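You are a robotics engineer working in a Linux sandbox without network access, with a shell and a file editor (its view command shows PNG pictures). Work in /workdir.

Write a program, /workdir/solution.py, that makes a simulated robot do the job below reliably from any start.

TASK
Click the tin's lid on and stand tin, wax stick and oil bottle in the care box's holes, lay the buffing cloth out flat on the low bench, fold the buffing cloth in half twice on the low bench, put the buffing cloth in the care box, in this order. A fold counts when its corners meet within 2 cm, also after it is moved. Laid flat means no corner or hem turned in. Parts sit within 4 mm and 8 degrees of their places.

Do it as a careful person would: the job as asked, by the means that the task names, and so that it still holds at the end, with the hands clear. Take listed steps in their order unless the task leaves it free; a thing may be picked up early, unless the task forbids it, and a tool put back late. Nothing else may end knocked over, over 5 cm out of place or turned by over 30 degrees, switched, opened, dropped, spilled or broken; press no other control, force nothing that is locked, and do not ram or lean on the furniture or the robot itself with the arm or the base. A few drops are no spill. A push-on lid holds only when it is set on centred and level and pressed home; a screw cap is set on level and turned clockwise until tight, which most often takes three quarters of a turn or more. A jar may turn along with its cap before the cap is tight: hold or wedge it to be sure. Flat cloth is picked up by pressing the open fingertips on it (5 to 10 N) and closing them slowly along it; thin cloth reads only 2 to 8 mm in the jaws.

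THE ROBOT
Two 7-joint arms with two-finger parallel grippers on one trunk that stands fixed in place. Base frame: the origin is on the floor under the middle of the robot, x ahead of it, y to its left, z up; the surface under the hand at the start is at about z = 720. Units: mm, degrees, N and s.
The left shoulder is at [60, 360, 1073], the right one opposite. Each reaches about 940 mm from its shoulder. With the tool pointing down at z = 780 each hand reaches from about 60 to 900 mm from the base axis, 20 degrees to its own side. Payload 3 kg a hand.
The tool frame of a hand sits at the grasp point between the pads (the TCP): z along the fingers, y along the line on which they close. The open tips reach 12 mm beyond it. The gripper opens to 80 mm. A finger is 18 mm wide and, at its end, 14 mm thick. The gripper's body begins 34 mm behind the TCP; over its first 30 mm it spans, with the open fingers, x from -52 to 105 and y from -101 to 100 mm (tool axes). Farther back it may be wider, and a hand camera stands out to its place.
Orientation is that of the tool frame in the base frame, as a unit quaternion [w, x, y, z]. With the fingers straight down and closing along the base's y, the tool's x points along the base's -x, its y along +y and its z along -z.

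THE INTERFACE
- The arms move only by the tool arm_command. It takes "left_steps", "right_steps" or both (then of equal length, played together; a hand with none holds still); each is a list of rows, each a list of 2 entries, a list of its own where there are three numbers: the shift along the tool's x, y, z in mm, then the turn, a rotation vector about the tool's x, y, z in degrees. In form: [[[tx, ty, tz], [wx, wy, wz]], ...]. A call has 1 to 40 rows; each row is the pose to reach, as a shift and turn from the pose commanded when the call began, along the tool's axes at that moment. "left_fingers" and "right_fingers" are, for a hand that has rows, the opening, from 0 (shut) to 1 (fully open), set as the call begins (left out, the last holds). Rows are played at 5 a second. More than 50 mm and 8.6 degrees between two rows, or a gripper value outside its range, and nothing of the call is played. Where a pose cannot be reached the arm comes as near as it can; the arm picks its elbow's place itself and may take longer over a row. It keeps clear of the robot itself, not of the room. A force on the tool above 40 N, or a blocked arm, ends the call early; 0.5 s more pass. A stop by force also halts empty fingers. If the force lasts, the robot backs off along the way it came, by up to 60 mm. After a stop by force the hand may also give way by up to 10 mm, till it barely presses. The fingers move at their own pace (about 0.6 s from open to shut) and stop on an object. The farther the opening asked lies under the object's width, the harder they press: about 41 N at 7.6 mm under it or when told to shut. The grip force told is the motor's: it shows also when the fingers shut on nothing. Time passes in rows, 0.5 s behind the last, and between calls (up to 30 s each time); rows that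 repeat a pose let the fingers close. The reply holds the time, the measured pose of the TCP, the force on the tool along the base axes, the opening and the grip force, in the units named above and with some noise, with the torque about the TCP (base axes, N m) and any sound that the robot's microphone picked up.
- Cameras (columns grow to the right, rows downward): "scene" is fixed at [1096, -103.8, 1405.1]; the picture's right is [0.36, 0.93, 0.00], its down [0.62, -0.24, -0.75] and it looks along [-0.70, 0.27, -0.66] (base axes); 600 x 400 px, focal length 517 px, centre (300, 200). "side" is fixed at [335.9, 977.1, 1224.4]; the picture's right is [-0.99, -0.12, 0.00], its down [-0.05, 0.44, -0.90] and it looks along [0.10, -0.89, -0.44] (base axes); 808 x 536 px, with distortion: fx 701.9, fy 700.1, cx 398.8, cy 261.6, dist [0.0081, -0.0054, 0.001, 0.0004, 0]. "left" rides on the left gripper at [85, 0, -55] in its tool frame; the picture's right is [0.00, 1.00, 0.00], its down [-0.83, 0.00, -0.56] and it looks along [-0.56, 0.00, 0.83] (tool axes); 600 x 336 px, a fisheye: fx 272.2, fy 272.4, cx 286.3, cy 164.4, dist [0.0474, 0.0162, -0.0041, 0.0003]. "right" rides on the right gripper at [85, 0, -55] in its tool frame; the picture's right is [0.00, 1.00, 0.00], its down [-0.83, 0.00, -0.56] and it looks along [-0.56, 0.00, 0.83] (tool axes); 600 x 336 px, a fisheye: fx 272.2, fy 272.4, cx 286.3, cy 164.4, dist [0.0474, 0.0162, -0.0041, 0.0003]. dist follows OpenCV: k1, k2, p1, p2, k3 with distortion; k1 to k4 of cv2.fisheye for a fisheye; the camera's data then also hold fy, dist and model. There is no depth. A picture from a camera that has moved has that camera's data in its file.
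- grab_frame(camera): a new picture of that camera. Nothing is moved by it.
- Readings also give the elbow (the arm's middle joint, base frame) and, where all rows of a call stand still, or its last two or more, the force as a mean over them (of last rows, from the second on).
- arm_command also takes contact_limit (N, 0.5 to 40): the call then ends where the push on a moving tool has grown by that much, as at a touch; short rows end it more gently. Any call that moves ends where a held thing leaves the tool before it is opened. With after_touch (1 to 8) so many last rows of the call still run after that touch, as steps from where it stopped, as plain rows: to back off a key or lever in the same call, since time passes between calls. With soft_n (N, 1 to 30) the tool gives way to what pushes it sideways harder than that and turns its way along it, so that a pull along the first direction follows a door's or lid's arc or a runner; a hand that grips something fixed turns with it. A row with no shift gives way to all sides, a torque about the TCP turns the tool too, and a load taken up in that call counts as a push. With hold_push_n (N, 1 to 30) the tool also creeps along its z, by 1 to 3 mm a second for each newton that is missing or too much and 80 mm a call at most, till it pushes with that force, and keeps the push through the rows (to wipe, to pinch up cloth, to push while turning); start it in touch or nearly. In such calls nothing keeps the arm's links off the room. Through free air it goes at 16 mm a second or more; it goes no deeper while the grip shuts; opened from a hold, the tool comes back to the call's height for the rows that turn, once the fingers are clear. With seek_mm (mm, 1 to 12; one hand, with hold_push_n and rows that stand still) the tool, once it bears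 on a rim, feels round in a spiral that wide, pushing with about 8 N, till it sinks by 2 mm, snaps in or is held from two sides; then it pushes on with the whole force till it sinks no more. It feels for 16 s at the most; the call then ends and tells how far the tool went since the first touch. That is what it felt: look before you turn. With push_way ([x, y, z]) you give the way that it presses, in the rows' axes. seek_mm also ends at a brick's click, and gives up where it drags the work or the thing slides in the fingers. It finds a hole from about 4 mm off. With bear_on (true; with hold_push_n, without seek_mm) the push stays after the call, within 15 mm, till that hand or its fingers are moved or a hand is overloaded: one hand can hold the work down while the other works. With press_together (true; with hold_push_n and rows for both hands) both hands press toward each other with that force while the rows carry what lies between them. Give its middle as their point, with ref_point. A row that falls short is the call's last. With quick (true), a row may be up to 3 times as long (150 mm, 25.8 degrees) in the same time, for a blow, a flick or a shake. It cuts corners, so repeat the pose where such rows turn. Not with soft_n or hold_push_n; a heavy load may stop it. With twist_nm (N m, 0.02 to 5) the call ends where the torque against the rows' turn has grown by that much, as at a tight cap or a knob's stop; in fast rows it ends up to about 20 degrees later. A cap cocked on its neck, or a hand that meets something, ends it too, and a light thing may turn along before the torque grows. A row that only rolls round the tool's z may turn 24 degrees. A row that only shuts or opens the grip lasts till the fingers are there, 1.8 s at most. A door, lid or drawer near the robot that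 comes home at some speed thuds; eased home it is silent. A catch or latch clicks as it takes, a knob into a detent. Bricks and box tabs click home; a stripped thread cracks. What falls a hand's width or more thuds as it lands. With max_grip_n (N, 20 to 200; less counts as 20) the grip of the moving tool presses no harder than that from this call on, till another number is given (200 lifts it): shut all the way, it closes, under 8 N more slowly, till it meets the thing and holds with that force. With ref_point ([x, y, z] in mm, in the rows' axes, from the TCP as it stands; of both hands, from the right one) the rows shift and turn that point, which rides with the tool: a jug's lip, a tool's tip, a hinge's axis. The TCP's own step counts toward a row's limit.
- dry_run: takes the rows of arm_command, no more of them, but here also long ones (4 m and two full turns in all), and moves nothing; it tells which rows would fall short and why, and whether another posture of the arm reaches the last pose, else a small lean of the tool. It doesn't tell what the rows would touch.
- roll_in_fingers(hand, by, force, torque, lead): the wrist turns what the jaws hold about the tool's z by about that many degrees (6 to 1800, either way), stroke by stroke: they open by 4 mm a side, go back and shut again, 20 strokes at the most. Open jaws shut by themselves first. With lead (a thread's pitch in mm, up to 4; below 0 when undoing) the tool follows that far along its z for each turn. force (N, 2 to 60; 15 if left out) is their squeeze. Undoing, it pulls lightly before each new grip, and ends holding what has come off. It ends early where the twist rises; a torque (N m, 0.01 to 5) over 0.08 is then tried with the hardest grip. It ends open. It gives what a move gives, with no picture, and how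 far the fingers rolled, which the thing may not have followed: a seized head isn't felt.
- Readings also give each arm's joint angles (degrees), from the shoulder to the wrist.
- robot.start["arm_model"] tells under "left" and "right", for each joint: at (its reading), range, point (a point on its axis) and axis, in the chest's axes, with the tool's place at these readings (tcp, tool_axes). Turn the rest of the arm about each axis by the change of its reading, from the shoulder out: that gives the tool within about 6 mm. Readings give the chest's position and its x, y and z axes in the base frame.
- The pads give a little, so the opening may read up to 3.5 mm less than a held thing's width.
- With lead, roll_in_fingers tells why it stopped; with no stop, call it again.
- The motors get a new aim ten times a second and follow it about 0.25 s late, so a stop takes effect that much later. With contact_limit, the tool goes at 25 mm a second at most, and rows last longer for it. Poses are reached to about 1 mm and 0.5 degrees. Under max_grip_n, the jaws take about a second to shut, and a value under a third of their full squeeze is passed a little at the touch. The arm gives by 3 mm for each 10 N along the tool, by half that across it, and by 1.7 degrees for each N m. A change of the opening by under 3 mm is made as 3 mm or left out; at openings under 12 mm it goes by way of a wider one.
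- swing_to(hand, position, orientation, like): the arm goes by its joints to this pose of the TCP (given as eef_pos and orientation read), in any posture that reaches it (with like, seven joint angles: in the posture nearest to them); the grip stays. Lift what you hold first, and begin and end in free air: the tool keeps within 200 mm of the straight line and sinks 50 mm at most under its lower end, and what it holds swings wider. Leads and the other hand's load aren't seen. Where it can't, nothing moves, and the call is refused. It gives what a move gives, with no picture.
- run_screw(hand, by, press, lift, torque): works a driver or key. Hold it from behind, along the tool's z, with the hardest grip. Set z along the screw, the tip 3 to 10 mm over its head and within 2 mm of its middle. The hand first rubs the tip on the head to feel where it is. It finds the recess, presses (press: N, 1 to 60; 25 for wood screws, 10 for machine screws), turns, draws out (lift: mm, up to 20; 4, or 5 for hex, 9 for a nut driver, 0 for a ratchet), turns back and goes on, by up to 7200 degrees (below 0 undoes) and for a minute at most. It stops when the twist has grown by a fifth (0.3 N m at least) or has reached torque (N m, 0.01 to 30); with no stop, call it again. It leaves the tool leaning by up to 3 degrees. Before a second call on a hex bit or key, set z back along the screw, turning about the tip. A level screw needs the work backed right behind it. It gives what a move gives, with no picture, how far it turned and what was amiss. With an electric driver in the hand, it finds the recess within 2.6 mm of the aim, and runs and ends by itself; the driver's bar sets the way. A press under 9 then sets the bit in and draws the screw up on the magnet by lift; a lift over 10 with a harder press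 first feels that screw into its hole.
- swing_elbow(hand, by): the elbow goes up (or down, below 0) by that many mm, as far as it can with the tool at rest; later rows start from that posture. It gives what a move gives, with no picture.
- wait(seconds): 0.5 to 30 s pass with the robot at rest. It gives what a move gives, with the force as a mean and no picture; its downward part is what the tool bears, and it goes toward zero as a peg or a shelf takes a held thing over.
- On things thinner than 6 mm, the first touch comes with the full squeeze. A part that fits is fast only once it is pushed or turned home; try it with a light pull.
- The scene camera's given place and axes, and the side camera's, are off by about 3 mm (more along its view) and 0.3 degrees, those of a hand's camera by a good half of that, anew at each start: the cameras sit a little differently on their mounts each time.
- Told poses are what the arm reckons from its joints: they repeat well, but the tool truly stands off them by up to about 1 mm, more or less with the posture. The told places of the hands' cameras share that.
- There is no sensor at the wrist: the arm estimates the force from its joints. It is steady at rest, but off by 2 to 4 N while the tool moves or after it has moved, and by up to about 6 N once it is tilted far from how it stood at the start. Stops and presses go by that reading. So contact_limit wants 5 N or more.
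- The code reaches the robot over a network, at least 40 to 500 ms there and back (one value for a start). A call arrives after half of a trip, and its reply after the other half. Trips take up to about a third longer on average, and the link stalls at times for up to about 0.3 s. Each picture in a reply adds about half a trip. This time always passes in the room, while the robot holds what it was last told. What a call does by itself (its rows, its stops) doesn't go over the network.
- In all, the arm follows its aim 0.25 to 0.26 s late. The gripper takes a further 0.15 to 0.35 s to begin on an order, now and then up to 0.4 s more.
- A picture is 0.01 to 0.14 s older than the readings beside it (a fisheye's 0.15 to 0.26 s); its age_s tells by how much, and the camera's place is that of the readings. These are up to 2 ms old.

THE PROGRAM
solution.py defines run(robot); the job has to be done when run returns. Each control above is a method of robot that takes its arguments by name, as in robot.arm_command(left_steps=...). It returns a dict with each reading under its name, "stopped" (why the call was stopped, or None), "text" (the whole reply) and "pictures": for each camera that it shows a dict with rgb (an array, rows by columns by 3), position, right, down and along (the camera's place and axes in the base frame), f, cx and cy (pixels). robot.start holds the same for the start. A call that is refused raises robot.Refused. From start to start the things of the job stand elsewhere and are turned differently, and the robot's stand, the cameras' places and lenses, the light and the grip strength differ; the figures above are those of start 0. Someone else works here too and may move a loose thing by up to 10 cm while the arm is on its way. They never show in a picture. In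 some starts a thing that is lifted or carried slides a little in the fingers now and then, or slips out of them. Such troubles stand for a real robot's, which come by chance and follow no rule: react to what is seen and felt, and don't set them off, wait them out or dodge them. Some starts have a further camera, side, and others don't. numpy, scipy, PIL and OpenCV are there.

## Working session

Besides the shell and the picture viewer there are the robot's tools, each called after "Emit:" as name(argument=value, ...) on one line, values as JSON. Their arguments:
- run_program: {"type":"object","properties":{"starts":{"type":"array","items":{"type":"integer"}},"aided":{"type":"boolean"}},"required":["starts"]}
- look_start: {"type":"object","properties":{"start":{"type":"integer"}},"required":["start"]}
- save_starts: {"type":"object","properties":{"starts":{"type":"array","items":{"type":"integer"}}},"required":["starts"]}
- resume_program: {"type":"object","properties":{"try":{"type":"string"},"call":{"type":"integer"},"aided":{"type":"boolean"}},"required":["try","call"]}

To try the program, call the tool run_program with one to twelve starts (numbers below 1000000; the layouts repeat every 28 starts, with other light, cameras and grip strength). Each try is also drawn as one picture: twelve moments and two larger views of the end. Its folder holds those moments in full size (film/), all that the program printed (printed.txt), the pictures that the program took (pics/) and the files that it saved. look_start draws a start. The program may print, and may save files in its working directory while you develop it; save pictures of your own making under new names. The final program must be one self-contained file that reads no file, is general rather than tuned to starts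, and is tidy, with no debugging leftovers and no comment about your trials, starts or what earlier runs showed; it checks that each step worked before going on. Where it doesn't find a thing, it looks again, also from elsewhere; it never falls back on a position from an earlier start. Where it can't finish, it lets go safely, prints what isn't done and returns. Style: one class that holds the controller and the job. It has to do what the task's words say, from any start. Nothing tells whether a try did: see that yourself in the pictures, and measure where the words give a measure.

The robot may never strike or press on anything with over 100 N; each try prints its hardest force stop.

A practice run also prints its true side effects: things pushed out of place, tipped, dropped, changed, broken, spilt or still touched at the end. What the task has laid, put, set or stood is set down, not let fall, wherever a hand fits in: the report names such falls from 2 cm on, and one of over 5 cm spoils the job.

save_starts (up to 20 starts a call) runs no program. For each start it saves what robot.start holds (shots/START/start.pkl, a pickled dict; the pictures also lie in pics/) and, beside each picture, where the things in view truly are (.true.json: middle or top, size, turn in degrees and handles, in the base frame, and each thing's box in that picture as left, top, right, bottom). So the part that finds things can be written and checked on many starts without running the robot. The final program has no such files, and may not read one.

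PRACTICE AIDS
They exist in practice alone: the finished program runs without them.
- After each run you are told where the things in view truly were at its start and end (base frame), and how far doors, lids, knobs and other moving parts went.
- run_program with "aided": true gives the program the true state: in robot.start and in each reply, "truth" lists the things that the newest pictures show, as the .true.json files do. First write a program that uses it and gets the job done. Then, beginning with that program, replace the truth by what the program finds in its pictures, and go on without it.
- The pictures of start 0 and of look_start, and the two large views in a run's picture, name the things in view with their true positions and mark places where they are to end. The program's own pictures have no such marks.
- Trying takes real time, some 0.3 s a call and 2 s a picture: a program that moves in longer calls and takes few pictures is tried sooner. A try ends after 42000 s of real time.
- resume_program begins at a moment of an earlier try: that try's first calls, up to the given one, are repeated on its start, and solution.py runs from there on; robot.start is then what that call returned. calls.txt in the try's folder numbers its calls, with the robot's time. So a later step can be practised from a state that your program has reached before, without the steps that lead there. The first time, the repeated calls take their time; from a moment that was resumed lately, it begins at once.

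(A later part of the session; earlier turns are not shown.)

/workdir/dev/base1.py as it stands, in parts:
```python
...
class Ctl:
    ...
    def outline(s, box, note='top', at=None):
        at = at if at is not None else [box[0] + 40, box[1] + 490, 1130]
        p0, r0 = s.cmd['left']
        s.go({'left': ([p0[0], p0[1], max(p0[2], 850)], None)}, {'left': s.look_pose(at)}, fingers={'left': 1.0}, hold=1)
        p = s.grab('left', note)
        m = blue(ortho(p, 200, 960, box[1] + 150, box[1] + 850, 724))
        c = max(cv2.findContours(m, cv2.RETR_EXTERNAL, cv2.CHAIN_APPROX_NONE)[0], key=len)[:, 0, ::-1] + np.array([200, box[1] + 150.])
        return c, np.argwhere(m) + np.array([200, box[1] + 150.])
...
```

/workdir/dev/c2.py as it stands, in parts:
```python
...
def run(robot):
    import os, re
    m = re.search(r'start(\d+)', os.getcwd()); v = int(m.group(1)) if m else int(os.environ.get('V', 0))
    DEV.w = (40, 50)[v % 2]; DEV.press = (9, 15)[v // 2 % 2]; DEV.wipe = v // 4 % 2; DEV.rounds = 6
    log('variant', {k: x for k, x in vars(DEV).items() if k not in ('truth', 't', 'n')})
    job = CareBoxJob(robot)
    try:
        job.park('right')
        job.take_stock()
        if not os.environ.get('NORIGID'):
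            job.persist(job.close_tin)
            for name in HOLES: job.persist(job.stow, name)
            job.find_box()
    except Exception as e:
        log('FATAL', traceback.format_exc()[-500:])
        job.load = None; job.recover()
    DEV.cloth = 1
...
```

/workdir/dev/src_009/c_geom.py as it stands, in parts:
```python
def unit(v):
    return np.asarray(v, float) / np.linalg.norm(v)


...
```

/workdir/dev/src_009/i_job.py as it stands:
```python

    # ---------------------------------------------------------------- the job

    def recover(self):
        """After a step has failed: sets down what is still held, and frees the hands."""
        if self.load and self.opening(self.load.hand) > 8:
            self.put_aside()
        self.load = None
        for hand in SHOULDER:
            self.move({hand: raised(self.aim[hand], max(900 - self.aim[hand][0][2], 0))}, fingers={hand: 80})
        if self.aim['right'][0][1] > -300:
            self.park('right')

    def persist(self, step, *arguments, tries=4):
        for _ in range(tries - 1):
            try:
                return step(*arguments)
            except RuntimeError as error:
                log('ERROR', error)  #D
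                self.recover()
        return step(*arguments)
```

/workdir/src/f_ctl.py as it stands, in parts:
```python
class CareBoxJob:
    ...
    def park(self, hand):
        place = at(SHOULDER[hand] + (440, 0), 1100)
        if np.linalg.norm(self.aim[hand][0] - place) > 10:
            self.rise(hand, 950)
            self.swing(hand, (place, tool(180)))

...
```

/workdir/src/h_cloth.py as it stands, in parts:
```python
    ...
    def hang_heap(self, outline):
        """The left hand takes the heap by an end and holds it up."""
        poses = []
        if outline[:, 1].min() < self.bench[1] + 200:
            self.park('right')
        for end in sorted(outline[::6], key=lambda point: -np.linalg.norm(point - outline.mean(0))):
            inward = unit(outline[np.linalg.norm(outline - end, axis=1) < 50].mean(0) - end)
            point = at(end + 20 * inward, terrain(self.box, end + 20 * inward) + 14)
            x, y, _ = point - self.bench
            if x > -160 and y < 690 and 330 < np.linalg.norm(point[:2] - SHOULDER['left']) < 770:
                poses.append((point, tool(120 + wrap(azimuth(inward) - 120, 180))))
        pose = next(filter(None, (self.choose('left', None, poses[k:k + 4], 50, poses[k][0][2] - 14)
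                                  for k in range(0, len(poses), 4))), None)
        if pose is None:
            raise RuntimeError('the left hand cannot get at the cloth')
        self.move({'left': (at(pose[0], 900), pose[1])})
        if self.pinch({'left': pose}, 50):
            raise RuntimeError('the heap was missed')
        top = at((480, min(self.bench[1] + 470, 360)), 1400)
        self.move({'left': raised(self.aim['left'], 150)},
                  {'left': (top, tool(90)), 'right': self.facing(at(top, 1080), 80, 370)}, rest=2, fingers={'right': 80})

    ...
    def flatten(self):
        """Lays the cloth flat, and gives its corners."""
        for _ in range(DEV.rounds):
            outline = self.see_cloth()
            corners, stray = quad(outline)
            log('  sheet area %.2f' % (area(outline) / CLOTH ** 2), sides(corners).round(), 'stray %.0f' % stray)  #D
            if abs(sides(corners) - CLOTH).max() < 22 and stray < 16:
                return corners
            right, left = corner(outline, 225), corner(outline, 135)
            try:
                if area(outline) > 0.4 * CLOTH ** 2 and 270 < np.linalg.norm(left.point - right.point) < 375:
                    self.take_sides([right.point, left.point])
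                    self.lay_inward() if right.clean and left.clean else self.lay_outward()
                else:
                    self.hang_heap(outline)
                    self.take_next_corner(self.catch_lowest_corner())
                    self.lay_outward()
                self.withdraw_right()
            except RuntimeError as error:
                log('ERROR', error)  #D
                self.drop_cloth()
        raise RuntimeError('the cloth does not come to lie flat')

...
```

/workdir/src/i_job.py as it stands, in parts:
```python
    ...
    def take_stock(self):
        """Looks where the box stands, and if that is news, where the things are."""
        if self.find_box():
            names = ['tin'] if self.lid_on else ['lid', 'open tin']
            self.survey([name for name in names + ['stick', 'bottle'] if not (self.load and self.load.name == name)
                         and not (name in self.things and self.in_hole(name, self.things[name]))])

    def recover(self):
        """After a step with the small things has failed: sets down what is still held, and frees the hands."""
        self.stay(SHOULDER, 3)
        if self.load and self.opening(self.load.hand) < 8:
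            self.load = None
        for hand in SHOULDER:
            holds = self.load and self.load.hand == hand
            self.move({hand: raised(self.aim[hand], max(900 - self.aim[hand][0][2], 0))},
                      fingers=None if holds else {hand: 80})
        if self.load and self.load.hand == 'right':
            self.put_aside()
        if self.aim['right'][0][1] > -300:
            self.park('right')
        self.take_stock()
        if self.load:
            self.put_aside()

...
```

```bash
cd /workdir && python - <<'E'
p='src/h_cloth.py'; s=open(p).read()
s=s.replace("""            inward = unit(outline[np.linalg.norm(outline - end, axis=1) < 50].mean(0) - end)
""","""            near = outline[np.linalg.norm(outline - end, axis=1) < 50]
            inward = unit(0.97 * near.mean(0) + 0.03 * outline.mean(0) - end)
""")
open(p,'w').write(s)
p='src/i_job.py'; s=open(p).read()
s=s.replace("""        if self.aim['right'][0][1] > -300:
            self.park('right')
""","")
open(p,'w').write(s)
p='dev/c2.py'; s=open(p).read()
s=s.replace("""        job.park('right')
        job.take_stock()""","""        job.take_stock()""")
open(p,'w').write(s)
E
dev/build.sh dev/c2.py && VERB=1 NORIGID=1 python dev/fake3.py 2 9 2>&1 | tail -30; python dev/fake3.py 3 4 7 | tail
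```

```text
   take_next_corner [-145.  306.] [-65. 681.]
   lay_outward [ 35. 306.] [ 35. 636.]
   take_hems [-97. 310.] [-97. 627.]
   lay_inward [-145.  306.] [-145.  630.]
   fold_once [-165.  310.] [159. 310.]
   fold_again [-110.  311.] [-110.  450.]
   put_in_box [ -57. -110.] [-57.  28.]
2 [500.  20.   0.] t 261 {'open tin': [-113, 285, 765], 'lid': [-12, 218, 743], 'stick': [45, 218, 768], 'bottle': [100, 218, 783]} dry fails 0
   take_next_corner [-145.  306.] [-65. 681.]
   lay_outward [ 86. 306.] [ 86. 636.]
   lay_inward [-136.  306.] [-136.  630.]
   fold_once [-115.  310.] [209. 310.]
   fold_again [-60. 311.] [-60. 450.]
   put_in_box [ -57. -110.] [-57.  28.]
9 [450.  20.   0.] t 259 {'open tin': [-109, 238, 754], 'lid': [-12, 218, 743], 'stick': [45, 218, 768], 'bottle': [100, 218, 783]} dry fails 0
3 [500. -30.   0.] t 475 {'stick': [10, 116, 774], 'bottle': [72, 116, 789], 'tin': [-65, 116, 760]} dry fails 0
4 [450. -80.   0.] t 435 {'stick': [10, 116, 774], 'bottle': [72, 116, 789], 'tin': [-65, 116, 760]} dry fails 0
7 [ 500. -130.    0.] t 376 {'stick': [10, 116, 774], 'bottle': [72, 116, 789], 'tin': [-66, 116, 760]} dry fails 0
```

Emit:
run_program(starts=[84,85,86,87,88,89,90,91,92,93,94,95], aided=true)

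```text
start 84: the program ran to its end; ended at 829 s after 483 calls; force stops 2, the hardest at 40 N; side effects: none; picture: runs/011_start84/film.png
truly, at the start (base frame, mm): polish tin middle [378.0, 172.0, 754.0], turned -50.0 degrees; wax stick middle [545.0, 138.0, 768.0], turned -82.0 degrees; oil bottle middle [600.0, 138.0, 783.0], turned -90.0 degrees; polish lid middle [488.0, 138.0, 743.0], turned -90.0 degrees; buffing cloth middle [473.0, 325.0, 741.0], its own corners [[433.0, 428.0, 721.0], [475.0, 312.0, 721.0], [546.0, 234.0, 721.0], [396.0, 324.0, 721.0]], 22% lying open; low bench top [633.0, 340.0, 720.0], turned -90.0 degrees; care box top [500.0, -119.0, 743.0], turned -90.0 degrees; care box middle [500.0, -80.0, 757.0], turned -90.0 degrees; care kit board middle [500.0, -30.0, 735.0], turned -90.0 degrees
truly, at the end (base frame, mm): polish tin middle [433.0, 36.0, 760.0], turned -117.0 degrees; wax stick middle [509.0, 35.0, 774.0], turned -89.0 degrees; oil bottle middle [571.0, 37.0, 789.0], turned -90.0 degrees; polish lid middle [433.0, 36.0, 775.0], turned -49.0 degrees; buffing cloth middle [637.0, 451.0, 729.0], its own corners [[644.0, 220.0, 725.0], [663.0, 528.0, 726.0], [491.0, 608.0, 729.0], [646.0, 533.0, 734.0]], 29% lying open; low bench top [633.0, 340.0, 720.0], turned -90.0 degrees; care box top [500.0, -119.0, 743.0], turned -90.0 degrees; care box middle [500.0, -80.0, 757.0], turned -90.0 degrees; care kit board middle [500.0, -30.0, 735.0], turned -90.0 degrees; folded orange t-shirt middle [520.0, 811.0, 749.0], turned -89.0 degrees; folded orange t-shirt middle [526.0, 803.0, 729.0], turned -91.0 degrees; orange t-shirt middle [824.0, 819.0, 763.0], its own corners (two of the hem, then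 the upper outer ends) [[734.0, 795.0, 723.0], [830.0, 830.0, 722.0], [737.0, 709.0, 729.0], [757.0, 876.0, 721.0]], the middle of its top edge [927.0, 788.0, 722.0], 12% lying open
truly, parts that move: first castor wheel turns from 0 (shut) to 360 (open) degrees: -0 at the start, -0 to -0 on the way, -0 at the end; first castor fork turns from 0 (shut) to 360 (open) degrees: 0 at the start, 0 to 0 on the way, 0 at the end

start 85: the program ran to its end; ended at 700 s after 396 calls; force stops 3, the hardest at 40 N; side effects: none; picture: runs/011_start85/film.png
truly, at the start (base frame, mm): polish tin middle [389.0, 168.0, 754.0], turned 79.0 degrees; wax stick middle [545.0, 138.0, 768.0], turned -82.0 degrees; oil bottle middle [600.0, 138.0, 783.0], turned -90.0 degrees; polish lid middle [488.0, 138.0, 743.0], turned -90.0 degrees; buffing cloth middle [569.0, 329.0, 743.0], its own corners [[566.0, 457.0, 725.0], [599.0, 332.0, 721.0], [603.0, 202.0, 721.0], [469.0, 377.0, 721.0]], 22% lying open; low bench top [633.0, 340.0, 720.0], turned -90.0 degrees; care box top [500.0, -119.0, 743.0], turned -90.0 degrees; care box middle [500.0, -80.0, 757.0], turned -90.0 degrees; care kit board middle [500.0, -30.0, 735.0], turned -90.0 degrees
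truly, at the end (base frame, mm): polish tin middle [435.0, 35.0, 760.0], turned -31.0 degrees; wax stick middle [511.0, 36.0, 774.0], turned -90.0 degrees; oil bottle middle [571.0, 36.0, 789.0], turned -90.0 degrees; polish lid middle [435.0, 35.0, 775.0], turned -105.0 degrees; buffing cloth middle [595.0, 400.0, 724.0], its own corners [[633.0, 218.0, 723.0], [443.0, 233.0, 721.0], [460.0, 578.0, 721.0], [646.0, 564.0, 732.0]], 68% lying open; low bench top [633.0, 340.0, 720.0], turned -90.0 degrees; care box top [500.0, -119.0, 743.0], turned -90.0 degrees; care box middle [500.0, -80.0, 757.0], turned -90.0 degrees; care kit board middle [500.0, -30.0, 735.0], turned -90.0 degrees; folded orange t-shirt middle [520.0, 811.0, 749.0], turned -89.0 degrees; folded orange t-shirt middle [526.0, 803.0, 729.0], turned -91.0 degrees; orange t-shirt middle [824.0, 819.0, 763.0], its own corners (two of the hem, then the upper outer ends) [[734.0, 795.0, 723.0], [830.0, 830.0, 722.0], [737.0, 709.0, 729.0], [757.0, 876.0, 721.0]], the middle of its top edge [927.0, 788.0, 722.0], 12% lying open
truly, parts that move: first castor wheel turns from 0 (shut) to 360 (open) degrees: -0 at the start, -0 to -0 on the way, -0 at the end; first castor fork turns from 0 (shut) to 360 (open) degrees: 0 at the start, 0 to 0 on the way, 0 at the end

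start 86: the program ran to its end; ended at 699 s after 376 calls; force stops 12, the hardest at 40 N; side effects: none; picture: runs/011_start86/film.png
truly, at the start (base frame, mm): polish tin middle [387.0, 305.0, 747.0], turned 119.0 degrees; wax stick middle [545.0, 238.0, 768.0], turned -82.0 degrees; oil bottle middle [600.0, 238.0, 783.0], turned -90.0 degrees; polish lid middle [488.0, 238.0, 743.0], turned -90.0 degrees; buffing cloth middle [499.0, 516.0, 742.0], its own corners [[466.0, 628.0, 721.0], [497.0, 487.0, 721.0], [589.0, 458.0, 774.0], [418.0, 545.0, 721.0]], 18% lying open; low bench top [633.0, 440.0, 720.0], turned -90.0 degrees; care box top [500.0, -19.0, 743.0], turned -90.0 degrees; care box middle [500.0, 20.0, 757.0], turned -90.0 degrees; care kit board middle [500.0, 70.0, 735.0], turned -90.0 degrees
truly, at the end (base frame, mm): polish tin middle [711.0, 170.0, 737.0], turned 86.0 degrees; wax stick middle [545.0, 278.0, 747.0], turned 58.0 degrees; oil bottle middle [600.0, 238.0, 783.0], turned -90.0 degrees; polish lid middle [474.0, -99.0, 749.0], turned -56.0 degrees; buffing cloth middle [568.0, 476.0, 729.0], its own corners [[547.0, 661.0, 723.0], [713.0, 571.0, 722.0], [528.0, 325.0, 747.0], [529.0, 330.0, 723.0]], 40% lying open; low bench top [633.0, 440.0, 720.0], turned -90.0 degrees; care box top [500.0, -19.0, 743.0], turned -90.0 degrees; folded orange t-shirt middle [520.0, 911.0, 749.0], turned -89.0 degrees; folded orange t-shirt middle [526.0, 903.0, 729.0], turned -91.0 degrees; care box middle [500.0, 20.0, 757.0], turned -90.0 degrees; care kit board middle [500.0, 70.0, 735.0], turned -90.0 degrees; orange t-shirt middle [824.0, 919.0, 763.0], its own corners (two of the hem, then the upper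 outer ends) [[734.0, 895.0, 723.0], [830.0, 930.0, 722.0], [737.0, 809.0, 729.0], [757.0, 976.0, 721.0]], the middle of its top edge [927.0, 888.0, 722.0], 12% lying open
truly, parts that move: first castor wheel turns from 0 (shut) to 360 (open) degrees: -0 at the start, -0 to -0 on the way, -0 at the end; first castor fork turns from 0 (shut) to 360 (open) degrees: 0 at the start, 0 to 0 on the way, 0 at the end

start 87: the program ran to its end; ended at 920 s after 522 calls; force stops 4, the hardest at 40 N; side effects: none; picture: runs/011_start87/film.png
truly, at the start (base frame, mm): polish tin middle [410.0, 188.0, 754.0], turned -90.0 degrees; wax stick middle [322.0, 234.0, 730.0], turned 25.0 degrees; oil bottle middle [600.0, 188.0, 783.0], turned -90.0 degrees; polish lid middle [488.0, 188.0, 743.0], turned -90.0 degrees; buffing cloth middle [558.0, 426.0, 739.0], its own corners [[560.0, 554.0, 735.0], [554.0, 419.0, 721.0], [558.0, 301.0, 721.0], [495.0, 477.0, 721.0]], 27% lying open; low bench top [632.0, 390.0, 720.0], turned -90.0 degrees; care box top [500.0, -69.0, 743.0], turned -90.0 degrees; care box middle [500.0, -30.0, 757.0], turned -90.0 degrees; care kit board middle [500.0, 20.0, 735.0], turned -90.0 degrees; folded orange t-shirt middle [520.0, 861.0, 749.0], turned -89.0 degrees; folded orange t-shirt middle [526.0, 853.0, 729.0], turned -91.0 degrees
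truly, at the end (base frame, mm): polish tin middle [434.0, 87.0, 760.0], turned -72.0 degrees; wax stick middle [509.0, 85.0, 774.0], turned 90.0 degrees; oil bottle middle [572.0, 87.0, 789.0], turned -90.0 degrees; polish lid middle [434.0, 87.0, 775.0], turned -74.0 degrees; buffing cloth middle [608.0, 504.0, 727.0], its own corners [[477.0, 650.0, 731.0], [613.0, 611.0, 728.0], [604.0, 265.0, 724.0], [619.0, 590.0, 735.0]], 28% lying open; low bench top [632.0, 390.0, 720.0], turned -90.0 degrees; care box top [500.0, -69.0, 743.0], turned -90.0 degrees; care box middle [500.0, -30.0, 757.0], turned -90.0 degrees; folded orange t-shirt middle [520.0, 861.0, 749.0], turned -89.0 degrees; folded orange t-shirt middle [526.0, 853.0, 729.0], turned -91.0 degrees; care kit board middle [500.0, 20.0, 735.0], turned -90.0 degrees; orange t-shirt middle [824.0, 869.0, 763.0], its own corners (two of the hem, then the upper outer ends) [[734.0, 845.0, 723.0], [830.0, 880.0, 722.0], [737.0, 759.0, 729.0], [757.0, 926.0, 721.0]], the middle of its top edge [927.0, 838.0, 722.0], 12% lying open; vent leaflet middle [719.0, 500.0, 463.0], turned -90.0 degrees
truly, parts that move: first castor wheel turns from 0 (shut) to 360 (open) degrees: -0 at the start, -0 to -0 on the way, -0 at the end; first castor fork turns from 0 (shut) to 360 (open) degrees: 0 at the start, 0 to 0 on the way, 0 at the end

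start 88: the program ran to its end; ended at 569 s after 320 calls; force stops 0; side effects: none; picture: runs/011_start88/film.png
truly, at the start (base frame, mm): polish tin middle [343.0, 223.0, 746.0], turned 2.0 degrees; wax stick middle [495.0, 138.0, 768.0], turned -82.0 degrees; oil bottle middle [550.0, 138.0, 783.0], turned -90.0 degrees; polish lid middle [438.0, 138.0, 743.0], turned -90.0 degrees; buffing cloth middle [469.0, 338.0, 743.0], its own corners [[430.0, 453.0, 723.0], [473.0, 330.0, 721.0], [519.0, 229.0, 721.0], [374.0, 350.0, 722.0]], 25% lying open; low bench top [582.0, 340.0, 720.0], turned -90.0 degrees; care box top [450.0, -119.0, 743.0], turned -90.0 degrees; care box middle [450.0, -80.0, 757.0], turned -90.0 degrees; care kit board middle [450.0, -30.0, 735.0], turned -90.0 degrees; folded orange t-shirt middle [470.0, 811.0, 749.0], turned -89.0 degrees; folded orange t-shirt middle [476.0, 803.0, 729.0], turned -91.0 degrees; first castor wheel middle [1000.0, 110.0, 732.0], turned to -0.0 degrees (shut 0.0, open 360.0); first castor fork middle [1036.0, 110.0, 767.0], turned to 0.0 degrees (shut 0.0, open 360.0)
truly, at the end (base frame, mm): polish tin middle [385.0, 35.0, 760.0], turned 24.0 degrees; wax stick middle [461.0, 36.0, 774.0], turned -90.0 degrees; oil bottle middle [522.0, 37.0, 789.0], turned -90.0 degrees; polish lid middle [385.0, 35.0, 775.0], turned -108.0 degrees; buffing cloth middle [544.0, 385.0, 722.0], its own corners [[378.0, 563.0, 723.0], [709.0, 559.0, 721.0], [712.0, 211.0, 729.0], [392.0, 221.0, 721.0]], 94% lying open; low bench top [582.0, 340.0, 720.0], turned -90.0 degrees; care box top [450.0, -119.0, 743.0], turned -90.0 degrees; folded orange t-shirt middle [476.0, 803.0, 729.0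], turned -91.0 degrees; folded orange t-shirt middle [470.0, 811.0, 749.0], turned -89.0 degrees; care box middle [450.0, -80.0, 757.0], turned -90.0 degrees; care kit board middle [450.0, -30.0, 735.0], turned -90.0 degrees
truly, parts that move: first castor wheel turns from 0 (shut) to 360 (open) degrees: -0 at the start, -0 to -0 on the way, -0 at the end; first castor fork turns from 0 (shut) to 360 (open) degrees: 0 at the start, 0 to 0 on the way, 0 at the end

start 89: the program ran to its end; ended at 656 s after 381 calls; force stops 8, the hardest at 40 N; side effects: none; picture: runs/011_start89/film.png
truly, at the start (base frame, mm): polish tin middle [360.0, 38.0, 754.0], turned -90.0 degrees; wax stick middle [495.0, 38.0, 768.0], turned -82.0 degrees; oil bottle middle [550.0, 38.0, 783.0], turned -90.0 degrees; polish lid middle [438.0, 38.0, 743.0], turned -90.0 degrees; buffing cloth middle [526.0, 285.0, 745.0], its own corners [[498.0, 404.0, 721.0], [531.0, 267.0, 721.0], [600.0, 194.0, 723.0], [431.0, 279.0, 721.0]], 19% lying open; low bench top [582.0, 240.0, 720.0], turned -90.0 degrees; care box top [450.0, -219.0, 743.0], turned -90.0 degrees; care box middle [450.0, -180.0, 757.0], turned -90.0 degrees; care kit board middle [450.0, -130.0, 735.0], turned -90.0 degrees
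truly, at the end (base frame, mm): polish tin middle [389.0, -62.0, 760.0], turned -110.0 degrees; wax stick middle [466.0, -62.0, 774.0], turned -91.0 degrees; oil bottle middle [526.0, -64.0, 789.0], turned -91.0 degrees; polish lid middle [389.0, -62.0, 775.0], turned -111.0 degrees; buffing cloth middle [671.0, 286.0, 724.0], its own corners [[512.0, 464.0, 721.0], [557.0, 136.0, 721.0], [727.0, 108.0, 726.0], [741.0, 450.0, 729.0]], 73% lying open; low bench top [582.0, 240.0, 720.0], turned -90.0 degrees; care box top [452.0, -217.0, 743.0], turned -91.0 degrees; care box middle [453.0, -178.0, 757.0], turned -91.0 degrees; orange t-shirt middle [774.0, 719.0, 763.0], its own corners (two of the hem, then the upper outer ends) [[684.0, 695.0, 723.0], [780.0, 730.0, 722.0], [687.0, 609.0, 729.0], [707.0, 776.0, 721.0]], the middle of its top edge [877.0, 688.0, 722.0], 12% lying open; care kit board middle [454.0, -128.0, 735.0], turned -91.0 degrees; folded orange t-shirt middle [470.0, 711.0, 749.0], turned -89.0 degrees; folded orange t-shirt middle [476.0, 703.0, 729.0], turned -91.0 degrees
truly, parts that move: first castor fork turns from 0 (shut) to 360 (open) degrees: 0 at the start, 0 to 0 on the way, 0 at the end; first castor wheel turns from 0 (shut) to 360 (open) degrees: -0 at the start, -0 to -0 on the way, -0 at the end

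start 90: the program ran to its end; ended at 736 s after 375 calls; force stops 22, the hardest at 40 N; side effects: none; picture: runs/011_start90/film.png
truly, at the start (base frame, mm): polish tin middle [396.0, 135.0, 754.0], turned 100.0 degrees; wax stick middle [545.0, 88.0, 768.0], turned -82.0 degrees; oil bottle middle [600.0, 88.0, 783.0], turned -90.0 degrees; polish lid middle [488.0, 88.0, 743.0], turned -90.0 degrees; buffing cloth middle [485.0, 311.0, 738.0], its own corners [[448.0, 430.0, 721.0], [479.0, 295.0, 721.0], [560.0, 192.0, 721.0], [391.0, 324.0, 721.0]], 25% lying open; low bench top [633.0, 290.0, 720.0], turned -90.0 degrees; care box top [500.0, -169.0, 743.0], turned -90.0 degrees; care box middle [500.0, -130.0, 757.0], turned -90.0 degrees; care kit board middle [500.0, -80.0, 735.0], turned -90.0 degrees
truly, at the end (base frame, mm): polish tin middle [436.0, -15.0, 760.0], turned -32.0 degrees; wax stick middle [511.0, -14.0, 774.0], turned -90.0 degrees; oil bottle middle [571.0, -14.0, 789.0], turned -90.0 degrees; polish lid middle [436.0, -15.0, 775.0], turned -114.0 degrees; buffing cloth middle [510.0, 348.0, 724.0], its own corners [[648.0, 533.0, 736.0], [434.0, 514.0, 721.0], [407.0, 168.0, 721.0], [674.0, 185.0, 735.0]], 80% lying open; low bench top [633.0, 290.0, 720.0], turned -90.0 degrees; care box top [500.0, -169.0, 743.0], turned -90.0 degrees; folded orange t-shirt middle [526.0, 753.0, 729.0], turned -91.0 degrees; care box middle [500.0, -130.0, 757.0], turned -90.0 degrees; folded orange t-shirt middle [520.0, 761.0, 749.0], turned -89.0 degrees; care kit board middle [500.0, -80.0, 735.0], turned -90.0 degrees
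truly, parts that move: first castor wheel turns from 0 (shut) to 360 (open) degrees: -0 at the start, -0 to -0 on the way, -0 at the end; first castor fork turns from 0 (shut) to 360 (open) degrees: 0 at the start, 0 to 0 on the way, 0 at the end

start 91: the program ran to its end; ended at 678 s after 365 calls; force stops 14, the hardest at 40 N; side effects: none; picture: runs/011_start91/film.png
truly, at the start (base frame, mm): polish tin middle [398.0, 155.0, 747.0], turned 7.0 degrees; wax stick middle [419.0, 90.0, 768.0], turned -20.0 degrees; oil bottle middle [600.0, 88.0, 783.0], turned -90.0 degrees; polish lid middle [488.0, 88.0, 743.0], turned -90.0 degrees; buffing cloth middle [583.0, 351.0, 745.0], its own corners [[543.0, 446.0, 721.0], [597.0, 345.0, 721.0], [693.0, 234.0, 721.0], [533.0, 332.0, 735.0]], 17% lying open; low bench top [633.0, 290.0, 720.0], turned -90.0 degrees; care box top [500.0, -169.0, 743.0], turned -90.0 degrees; care box middle [500.0, -130.0, 757.0], turned -90.0 degrees; care kit board middle [500.0, -80.0, 735.0], turned -90.0 degrees
truly, at the end (base frame, mm): polish tin middle [436.0, -15.0, 760.0], turned 44.0 degrees; wax stick middle [509.0, -14.0, 774.0], turned 0.0 degrees; oil bottle middle [571.0, -13.0, 789.0], turned -90.0 degrees; polish lid middle [436.0, -15.0, 775.0], turned -108.0 degrees; buffing cloth middle [627.0, 294.0, 726.0], its own corners [[493.0, 106.0, 743.0], [461.0, 455.0, 721.0], [671.0, 478.0, 726.0], [691.0, 193.0, 733.0]], 72% lying open; low bench top [633.0, 290.0, 720.0], turned -90.0 degrees; care box top [500.0, -169.0, 743.0], turned -90.0 degrees; care box middle [500.0, -130.0, 757.0], turned -90.0 degrees; care kit board middle [500.0, -80.0, 735.0], turned -90.0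 degrees
truly, parts that move: first castor wheel turns from 0 (shut) to 360 (open) degrees: -0 at the start, -0 to -0 on the way, -0 at the end; first castor fork turns from 0 (shut) to 360 (open) degrees: 0 at the start, 0 to 0 on the way, 0 at the end

start 92: the program ran to its end; ended at 699 s after 412 calls; force stops 11, the hardest at 40 N; side effects: none; picture: runs/011_start92/film.png
truly, at the start (base frame, mm): polish tin middle [360.0, 188.0, 754.0], turned -90.0 degrees; wax stick middle [495.0, 188.0, 768.0], turned -82.0 degrees; oil bottle middle [550.0, 188.0, 783.0], turned -90.0 degrees; polish lid middle [438.0, 188.0, 743.0], turned -90.0 degrees; buffing cloth middle [530.0, 415.0, 745.0], its own corners [[518.0, 526.0, 721.0], [538.0, 404.0, 721.0], [570.0, 290.0, 722.0], [440.0, 441.0, 721.0]], 17% lying open; low bench top [583.0, 390.0, 720.0], turned -90.0 degrees; care box top [450.0, -69.0, 743.0], turned -90.0 degrees; care box middle [450.0, -30.0, 757.0], turned -90.0 degrees; care kit board middle [450.0, 20.0, 735.0], turned -90.0 degrees; folded orange t-shirt middle [470.0, 861.0, 749.0], turned -89.0 degrees; folded orange t-shirt middle [476.0, 853.0, 729.0], turned -91.0 degrees
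truly, at the end (base frame, mm): polish tin middle [384.0, 85.0, 760.0], turned -121.0 degrees; wax stick middle [459.0, 86.0, 774.0], turned -90.0 degrees; oil bottle middle [520.0, 86.0, 789.0], turned -90.0 degrees; polish lid middle [384.0, 85.0, 775.0], turned -123.0 degrees; buffing cloth middle [592.0, 449.0, 727.0], its own corners [[485.0, 288.0, 721.0], [621.0, 277.0, 727.0], [595.0, 627.0, 723.0], [527.0, 637.0, 722.0]], 44% lying open; low bench top [583.0, 390.0, 720.0], turned -90.0 degrees; care box top [450.0, -69.0, 743.0], turned -90.0 degrees; care box middle [450.0, -30.0, 757.0], turned -90.0 degrees; folded orange t-shirt middle [470.0, 861.0, 749.0], turned -89.0 degrees; folded orange t-shirt middle [476.0, 853.0, 729.0], turned -91.0 degrees; care kit board middle [450.0, 20.0, 735.0], turned -90.0 degrees; orange t-shirt middle [775.0, 869.0, 763.0], its own corners (two of the hem, then the upper outer ends) [[684.0, 845.0, 723.0], [780.0, 880.0, 722.0], [687.0, 759.0, 729.0], [707.0, 926.0, 721.0]], the middle of its top edge [878.0, 837.0, 722.0], 12% lying open
truly, parts that move: first castor wheel turns from 0 (shut) to 360 (open) degrees: -0 at the start, -0 to -0 on the way, -0 at the end; first castor fork turns from 0 (shut) to 360 (open) degrees: 0 at the start, 0 to 0 on the way, 0 at the end

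start 93: the program ran to its end; ended at 686 s after 345 calls; force stops 1, the hardest at 40 N; side effects: care cloth is still touched; picture: runs/011_start93/film.png
truly, at the start (base frame, mm): polish tin middle [341.0, 258.0, 754.0], turned -16.0 degrees; wax stick middle [495.0, 238.0, 768.0], turned -82.0 degrees; oil bottle middle [550.0, 238.0, 783.0], turned -90.0 degrees; polish lid middle [438.0, 238.0, 743.0], turned -90.0 degrees; buffing cloth middle [447.0, 421.0, 740.0], its own corners [[417.0, 558.0, 721.0], [459.0, 417.0, 721.0], [501.0, 313.0, 721.0], [376.0, 438.0, 721.0]], 26% lying open; low bench top [583.0, 440.0, 720.0], turned -90.0 degrees; care box top [450.0, -19.0, 743.0], turned -90.0 degrees; care box middle [450.0, 20.0, 757.0], turned -90.0 degrees; care kit board middle [450.0, 70.0, 735.0], turned -90.0 degrees
truly, at the end (base frame, mm): polish tin middle [385.0, 135.0, 760.0], turned -53.0 degrees; wax stick middle [461.0, 135.0, 774.0], turned -90.0 degrees; oil bottle middle [522.0, 135.0, 789.0], turned -90.0 degrees; polish lid middle [385.0, 135.0, 775.0], turned -108.0 degrees; buffing cloth middle [305.0, 435.0, 781.0], its own corners [[269.0, 618.0, 730.0], [365.0, 499.0, 721.0], [311.0, 307.0, 937.0], [349.0, 297.0, 740.0]], 28% lying open; low bench top [583.0, 440.0, 720.0], turned -90.0 degrees; care box top [450.0, -19.0, 743.0], turned -90.0 degrees; care kit board middle [450.0, 70.0, 735.0], turned -90.0 degrees; care box middle [450.0, 20.0, 757.0], turned -90.0 degrees; folded orange t-shirt middle [470.0, 911.0, 749.0], turned -89.0 degrees; folded orange t-shirt middle [476.0, 903.0, 729.0], turned -91.0 degrees
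truly, parts that move: first castor wheel turns from 0 (shut) to 360 (open) degrees: -0 at the start, -0 to -0 on the way, -0 at the end; first castor fork turns from 0 (shut) to 360 (open) degrees: 0 at the start, 0 to 0 on the way, 0 at the end

start 94: the program ran to its end; ended at 546 s after 302 calls; force stops 5, the hardest at 40 N; side effects: none; picture: runs/011_start94/film.png
truly, at the start (base frame, mm): polish tin middle [349.0, 40.0, 754.0], turned -90.0 degrees; wax stick middle [495.0, 38.0, 768.0], turned -82.0 degrees; oil bottle middle [550.0, 38.0, 783.0], turned -90.0 degrees; polish lid middle [438.0, 38.0, 743.0], turned -90.0 degrees; buffing cloth middle [452.0, 263.0, 739.0], its own corners [[443.0, 410.0, 727.0], [459.0, 253.0, 721.0], [439.0, 156.0, 721.0], [382.0, 284.0, 721.0]], 25% lying open; low bench top [583.0, 240.0, 720.0], turned -90.0 degrees; care box top [450.0, -219.0, 743.0], turned -90.0 degrees; care box middle [450.0, -180.0, 757.0], turned -90.0 degrees; care kit board middle [450.0, -130.0, 735.0], turned -90.0 degrees
truly, at the end (base frame, mm): polish tin middle [386.0, -65.0, 760.0], turned -108.0 degrees; wax stick middle [461.0, -63.0, 774.0], turned -90.0 degrees; oil bottle middle [522.0, -63.0, 789.0], turned -90.0 degrees; polish lid middle [386.0, -65.0, 775.0], turned -109.0 degrees; buffing cloth middle [425.0, 213.0, 735.0], its own corners [[575.0, 211.0, 725.0], [449.0, 162.0, 721.0], [459.0, 353.0, 742.0], [447.0, 197.0, 729.0]], 25% lying open; low bench top [583.0, 240.0, 720.0], turned -90.0 degrees; care box top [450.0, -219.0, 743.0], turned -90.0 degrees; care box middle [450.0, -180.0, 757.0], turned -90.0 degrees; care kit board middle [450.0, -130.0, 735.0], turned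 -90.0 degrees; folded orange t-shirt middle [470.0, 711.0, 749.0], turned -89.0 degrees; folded orange t-shirt middle [476.0, 703.0, 729.0], turned -91.0 degrees
truly, parts that move: first castor fork turns from 0 (shut) to 360 (open) degrees: 0 at the start, 0 to 0 on the way, 0 at the end; first castor wheel turns from 0 (shut) to 360 (open) degrees: -0 at the start, -0 to -0 on the way, -0 at the end

start 95: the program ran to its end; ended at 716 s after 421 calls; force stops 10, the hardest at 40 N; side effects: none; picture: runs/011_start95/film.png
truly, at the start (base frame, mm): polish tin middle [350.0, 126.0, 754.0], turned 21.0 degrees; wax stick middle [495.0, 88.0, 768.0], turned -82.0 degrees; oil bottle middle [550.0, 88.0, 783.0], turned -90.0 degrees; polish lid middle [438.0, 88.0, 743.0], turned -90.0 degrees; buffing cloth middle [489.0, 269.0, 746.0], its own corners [[442.0, 369.0, 729.0], [496.0, 264.0, 721.0], [560.0, 146.0, 721.0], [393.0, 271.0, 727.0]], 19% lying open; low bench top [582.0, 290.0, 720.0], turned -90.0 degrees; care box top [450.0, -169.0, 743.0], turned -90.0 degrees; care box middle [450.0, -130.0, 757.0], turned -90.0 degrees; care kit board middle [450.0, -80.0, 735.0], turned -90.0 degrees
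truly, at the end (base frame, mm): polish tin middle [390.0, -15.0, 760.0], turned -86.0 degrees; wax stick middle [465.0, -15.0, 774.0], turned -91.0 degrees; oil bottle middle [525.0, -16.0, 789.0], turned -94.0 degrees; polish lid middle [390.0, -15.0, 775.0], turned -106.0 degrees; buffing cloth middle [688.0, 324.0, 728.0], its own corners [[694.0, 531.0, 721.0], [564.0, 413.0, 721.0], [689.0, 111.0, 723.0], [674.0, 207.0, 740.0]], 43% lying open; low bench top [582.0, 290.0, 720.0], turned -90.0 degrees; care box top [452.0, -171.0, 743.0], turned -91.0 degrees; care box middle [452.0, -132.0, 757.0], turned -91.0 degrees; care kit board middle [453.0, -82.0, 735.0], turned -91.0 degrees
truly, parts that move: first castor wheel turns from 0 (shut) to 360 (open) degrees: -0 at the start, -0 to -0 on the way, -0 at the end; first castor fork turns from 0 (shut) to 360 (open) degrees: 0 at the start, 0 to 0 on the way, 0 at the end
```

```bash
cd /workdir; for s in 84 85 86 87 88 89 90 91 92 93 94 95; do echo "=== $s"; grep -E "^variant|ERROR|sheet area|==|folded|^RuntimeError|^[a-zA-Z.]*Error|apex|span" runs/011_start$s/log.txt | cut -c1-150 | sed 's/^ *//' | tr '\n' ';' | sed 's/sheet area/\n  S/g'; echo; done
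```

```text
=== 84
variant {'w': 40, 'press': 9, 'wipe': 1, 'rounds': 6};ERROR the fingers met something on the way to the lid;ERROR the box has been moved;ERROR the box has been moved;ERROR the box has been moved;ERROR stopped in row 8 (left hand): the held thing left the tool; the commanded pose is now the measured one;
  S 0.21 [195. 158. 248.  75.] stray 39;apex [445. 313. 722.] from held 103 length 305;ERROR no neighbouring corner came out;
  S 0.26 [138. 148. 257. 178.] stray 27;apex [552. 388. 722.] from held 232 length 397;ERROR no neighbouring corner came out;
  S 0.29 [183. 211. 268. 183.] stray 62;apex [604. 365. 722.] from held 262 length 445;ERROR the cloth is no longer in its place;
  S 0.27 [146. 250. 225. 201.] stray 75;apex [600. 363. 722.] from held 256 length 435;ERROR the cloth is no longer in its place;
  S 0.29 [155. 242. 237. 195.] stray 76;apex [613. 352. 722.] from held 262 length 439;ERROR the cloth is no longer in its place;
  S 0.28 [158. 252. 211. 207.] stray 84;apex [620. 393. 722.] from held 290 length 432;span 310;RuntimeError: the cloth does not come to lie flat;
=== 85
variant {'w': 50, 'press': 9, 'wipe': 1, 'rounds': 6};
  S 0.21 [107. 180. 228. 162.] stray 43;apex [522. 466. 722.] from held 276 length 381;span 319;
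  S 0.65 [342. 236. 354. 178.] stray 35;
  S 0.89 [348. 322. 344. 310.] stray 12;
  S 0.87 [346. 314. 342. 297.] stray 11;span 323;
  S 0.55 [346. 207. 358. 157.] stray 35;
  S 0.91 [342. 330. 342. 310.] stray 9;span 314;RuntimeError: the cloth does not come to lie flat;
  S 0.61 [349. 212. 348. 194.] stray 10;
  S 0.86 [361. 304. 346. 278.] stray 12;
  S 0.74 [354. 265. 348. 240.] stray 15;span 308;
  S 0.46 [348. 173. 360. 125.] stray 27;
  S 0.42 [381. 227. 170. 211.] stray 42;apex [542. 424. 722.] from held 253 length 365;span 302;
  S 0.70 [340. 229. 347. 214.] stray 23;span 317;RuntimeError: the cloth does not come to lie flat;
=== 86
variant {'w': 40, 'press': 15, 'wipe': 1, 'rounds': 6};ERROR the lid did not click;RuntimeError: stopped in row 17 (left hand): the held thing left the tool; the commanded pose is now the measured one;
  S 0.17 [173. 186.  88. 153.] stray 32;apex [556. 517. 722.] from held 279 length 382;span 330;
  S 0.53 [340. 182. 350. 178.] stray 9;
  S 0.91 [346. 308. 356. 316.] stray 6;
  S 0.92 [346. 308. 360. 318.] stray 7;
  S 0.93 [344. 310. 356. 322.] stray 7;
  S 0.93 [348. 308. 360. 318.] stray 8;RuntimeError: the cloth does not come to lie flat;
  S 0.94 [336. 334. 350. 342.] stray 20;span 320;
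  S 0.57 [352. 194. 364. 192.] stray 5;
  S 0.95 [346. 326. 346. 334.] stray 7;span 325;
  S 0.49 [350. 170. 358. 156.] stray 9;
  S 0.46 [357. 255. 286.  98.] stray 37;
  S 0.49 [354. 270. 305.  82.] stray 27;span 316;RuntimeError: the cloth does not come to lie flat;
=== 87
variant {'w': 50, 'press': 15, 'wipe': 1, 'rounds': 6};ERROR the lid has been moved;ERROR stopped in row 11 (left hand): the held thing left the tool; the commanded pose is now the measured one;ERROR stopped in row 9 (left hand): the held thing left the tool; the commanded pose is now the measured one;
  S 0.28 [210.  65. 277. 174.] stray 28;apex [535. 486. 722.] from held 275 length 407;span 286;
  S 0.27 [315. 163. 232. 144.] stray 49;apex [551. 489. 722.] from held 288 length 419;span 320;
  S 0.26 [390. 168. 362.  10.] stray 44;apex [571. 443. 722.] from held 272 length 437;span 312;
  S 0.26 [395. 171. 362.  12.] stray 41;apex [545. 460. 722.] from held 264 length 437;span 294;
  S 0.33 [396. 191. 244. 152.] stray 52;apex [611. 460. 722.] from held 313 length 448;span 323;
  S 0.32 [354. 215. 334.  43.] stray 45;apex [578. 485. 722.] from held 305 length 427;span 317;RuntimeError: the cloth does not come to lie flat;
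=== 88
variant {'w': 40, 'press': 9, 'wipe': 0, 'rounds': 6};
  S 0.24 [233.  56. 254. 154.] stray 45;apex [522. 455. 722.] from held 268 length 390;span 315;
  S 0.39 [395. 264. 353.  18.] stray 50;apex [584. 420. 722.] from held 280 length 442;span 307;
  S 0.71 [342. 266. 328. 250.] stray 17;span 315;
  S 0.81 [344. 276. 352. 264.] stray 13;
  S 0.90 [356. 314. 348. 308.] stray 12;span 312;
  S 0.77 [350. 262. 360. 254.] stray 9;RuntimeError: the cloth does not come to lie flat;
=== 89
variant {'w': 50, 'press': 9, 'wipe': 0, 'rounds': 6};
  S 0.19 [196.  57. 236. 162.] stray 31;apex [600. 292. 722.] from held 251 length 337;span 316;
  S 0.75 [355. 264. 338. 240.] stray 25;span 324;
  S 0.81 [352. 289. 362. 242.] stray 19;
  S 0.94 [348. 328. 348. 318.] stray 12;
  S 0.92 [347. 323. 346. 305.] stray 12;span 318;
  S 0.72 [349. 252. 362. 232.] stray 13;span 323;RuntimeError: the cloth does not come to lie flat;
  S 0.83 [350. 269. 362. 278.] stray 14;
  S 0.91 [354. 317. 348. 300.] stray 16;
  S 0.89 [354. 320. 344. 298.] stray 12;span 312;
  S 0.76 [349. 266. 346. 244.] stray 26;span 330;
  S 0.81 [349. 265. 362. 256.] stray 18;
  S 0.89 [349. 315. 342. 300.] stray 19;span 306;RuntimeError: the cloth does not come to lie flat;
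=== 90
variant {'w': 40, 'press': 15, 'wipe': 0, 'rounds': 6};
  S 0.24 [270.  52. 266.  99.] stray 73;apex [576. 393. 722.] from held 272 length 377;span 323;
  S 0.73 [342. 260. 350. 234.] stray 17;
  S 0.92 [338. 330. 344. 320.] stray 14;span 316;
  S 0.80 [344. 279. 358. 272.] stray 7;
  S 0.95 [346. 326. 342. 322.] stray 12;
  S 0.93 [346. 314. 340. 327.] stray 11;RuntimeError: the cloth does not come to lie flat;
  S 0.95 [348. 328. 344. 318.] stray 11;
  S 0.95 [348. 326. 344. 314.] stray 13;
  S 0.93 [332. 336. 344. 328.] stray 21;span 319;
  S 0.77 [356. 262. 356. 258.] stray 10;
  S 0.81 [362. 276. 348. 274.] stray 11;span 328;
  S 0.61 [353. 185. 352. 217.] stray 12;RuntimeError: the cloth does not come to lie flat;
=== 91
variant {'w': 50, 'press': 15, 'wipe': 0, 'rounds': 6};
  S 0.16 [231.  55. 256.  96.] stray 75;apex [635. 358. 722.] from held 289 length 432;span 324;
  S 0.75 [324. 255. 352. 274.] stray 20;span 295;
  S 0.76 [342. 264. 352. 264.] stray 6;
  S 0.93 [330. 316. 344. 330.] stray 17;
  S 0.90 [344. 314. 338. 306.] stray 12;
  S 0.83 [348. 296. 335. 282.] stray 14;RuntimeError: the cloth does not come to lie flat;
  S 0.76 [336. 287. 349. 254.] stray 23;
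  S 0.66 [342. 279. 320. 188.] stray 16;span 314;
  S 0.52 [343. 228. 358. 112.] stray 24;span 294;
  S 0.75 [349. 257. 354. 247.] stray 12;ERROR stopped in row 4 (right hand): the force on the tool passed its limit at 40 N (the readings are from after the stop); the commanded pose is now ;
  S 0.75 [351. 255. 354. 243.] stray 13;ERROR stopped in row 4 (right hand): the force on the tool passed its limit at 40 N (the readings are from after the stop); the commanded pose is now ;
  S 0.75 [351. 255. 356. 243.] stray 13;ERROR stopped in row 4 (right hand): the force on the tool passed its limit at 40 N (the readings are from after the stop); the commanded pose is now ;RuntimeError: the cloth does not come to lie flat;
=== 92
variant {'w': 40, 'press': 9, 'wipe': 1, 'rounds': 6};ERROR the stick is no longer in its place;
  S 0.16 [222.  71. 218.  52.] stray 78;apex [436. 477. 722.] from held 223 length 321;ERROR no neighbouring corner came out;
  S 0.23 [ 88. 303.  28. 268.] stray 88;apex [523. 495. 722.] from held 286 length 395;span 322;
  S 0.66 [334. 232. 358. 221.] stray 10;
  S 0.91 [342. 326. 342. 328.] stray 11;
  S 0.89 [330. 320. 342. 326.] stray 13;span 314;
  S 0.70 [342. 240. 338. 244.] stray 13;RuntimeError: the cloth does not come to lie flat;
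  S 0.95 [344. 324. 338. 336.] stray 9;
  S 0.92 [338. 332. 338. 336.] stray 19;span 324;
  S 0.68 [342. 228. 354. 228.] stray 14;
  S 0.79 [354. 248. 344. 286.] stray 11;
  S 0.68 [361. 201. 344. 246.] stray 20;
  S 0.63 [347. 186. 346. 239.] stray 10;span 329;RuntimeError: the cloth does not come to lie flat;
=== 93
variant {'w': 50, 'press': 9, 'wipe': 1, 'rounds': 6};
  S 0.26 [198. 173. 255. 101.] stray 45;apex [578. 498. 722.] from held 324 length 433;span 331;
  S 0.64 [343. 202. 358. 234.] stray 14;
  S 0.94 [353. 326. 348. 322.] stray 6;
  S 0.82 [354. 283. 346. 266.] stray 16;
  S 0.70 [354. 238. 350. 228.] stray 13;
  S 0.69 [342. 262. 346. 224.] stray 11;RuntimeError: the cloth does not come to lie flat;
  S 0.52 [343. 194. 346. 159.] stray 14;span 293;
  S 0.40 [354. 136. 318. 140.] stray 11;span 312;
  S 0.43 [365. 153. 326. 108.] stray 24;span 327;
  S 0.40 [365. 135. 328. 131.] stray 17;apex [451. 441. 722.] from held 188 length 370;ERROR no neighbouring corner came out;RuntimeError: an arm fell short;
=== 94
variant {'w': 40, 'press': 15, 'wipe': 1, 'rounds': 6};
  S 0.25 [225.  93. 253. 142.] stray 32;apex [536. 318. 722.] from held 227 length 403;ERROR no neighbouring corner came out;
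  S 0.22 [244.  75. 176. 120.] stray 39;apex [506. 315. 722.] from held 211 length 371;ERROR no neighbouring corner came out;
  S 0.24 [212.  78. 236. 204.] stray 42;apex [508. 315. 722.] from held 212 length 377;ERROR no neighbouring corner came out;
  S 0.23 [137. 165. 263. 124.] stray 27;apex [522. 329. 722.] from held 231 length 367;ERROR no neighbouring corner came out;
  S 0.28 [124. 174. 264. 199.] stray 39;apex [528. 323. 722.] from held 229 length 365;ERROR no neighbouring corner came out;
  S 0.25 [156. 163. 239. 201.] stray 61;apex [518. 327. 722.] from held 227 length 362;ERROR no neighbouring corner came out;RuntimeError: the cloth does not come to lie flat;
=== 95
variant {'w': 50, 'press': 15, 'wipe': 1, 'rounds': 6};
  S 0.18 [242.  59. 250.  74.] stray 84;apex [638. 350. 722.] from held 286 length 424;span 297;
  S 0.31 [429. 235. 350.  12.] stray 40;apex [616. 317. 722.] from held 248 length 429;ERROR no neighbouring corner came out;
  S 0.27 [311.  36. 288. 179.] stray 43;apex [657. 314. 722.] from held 281 length 431;span 322;
  S 0.75 [342. 245. 358. 274.] stray 8;
  S 0.90 [340. 324. 348. 315.] stray 22;span 318;
  S 0.80 [344. 275. 366. 251.] stray 19;span 317;RuntimeError: the cloth does not come to lie flat;
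  S 0.76 [350. 266. 358. 246.] stray 16;span 325;
  S 0.72 [336. 255. 366. 231.] stray 12;span 314;
  S 0.74 [344. 262. 352. 253.] stray 12;
  S 0.84 [356. 289. 347. 273.] stray 13;
  S 0.66 [366. 204. 346. 197.] stray 35;span 330;
  S 0.43 [335. 184. 386.  75.] stray 35;ERROR an arm fell short;RuntimeError: the cloth does not come to lie flat;
```

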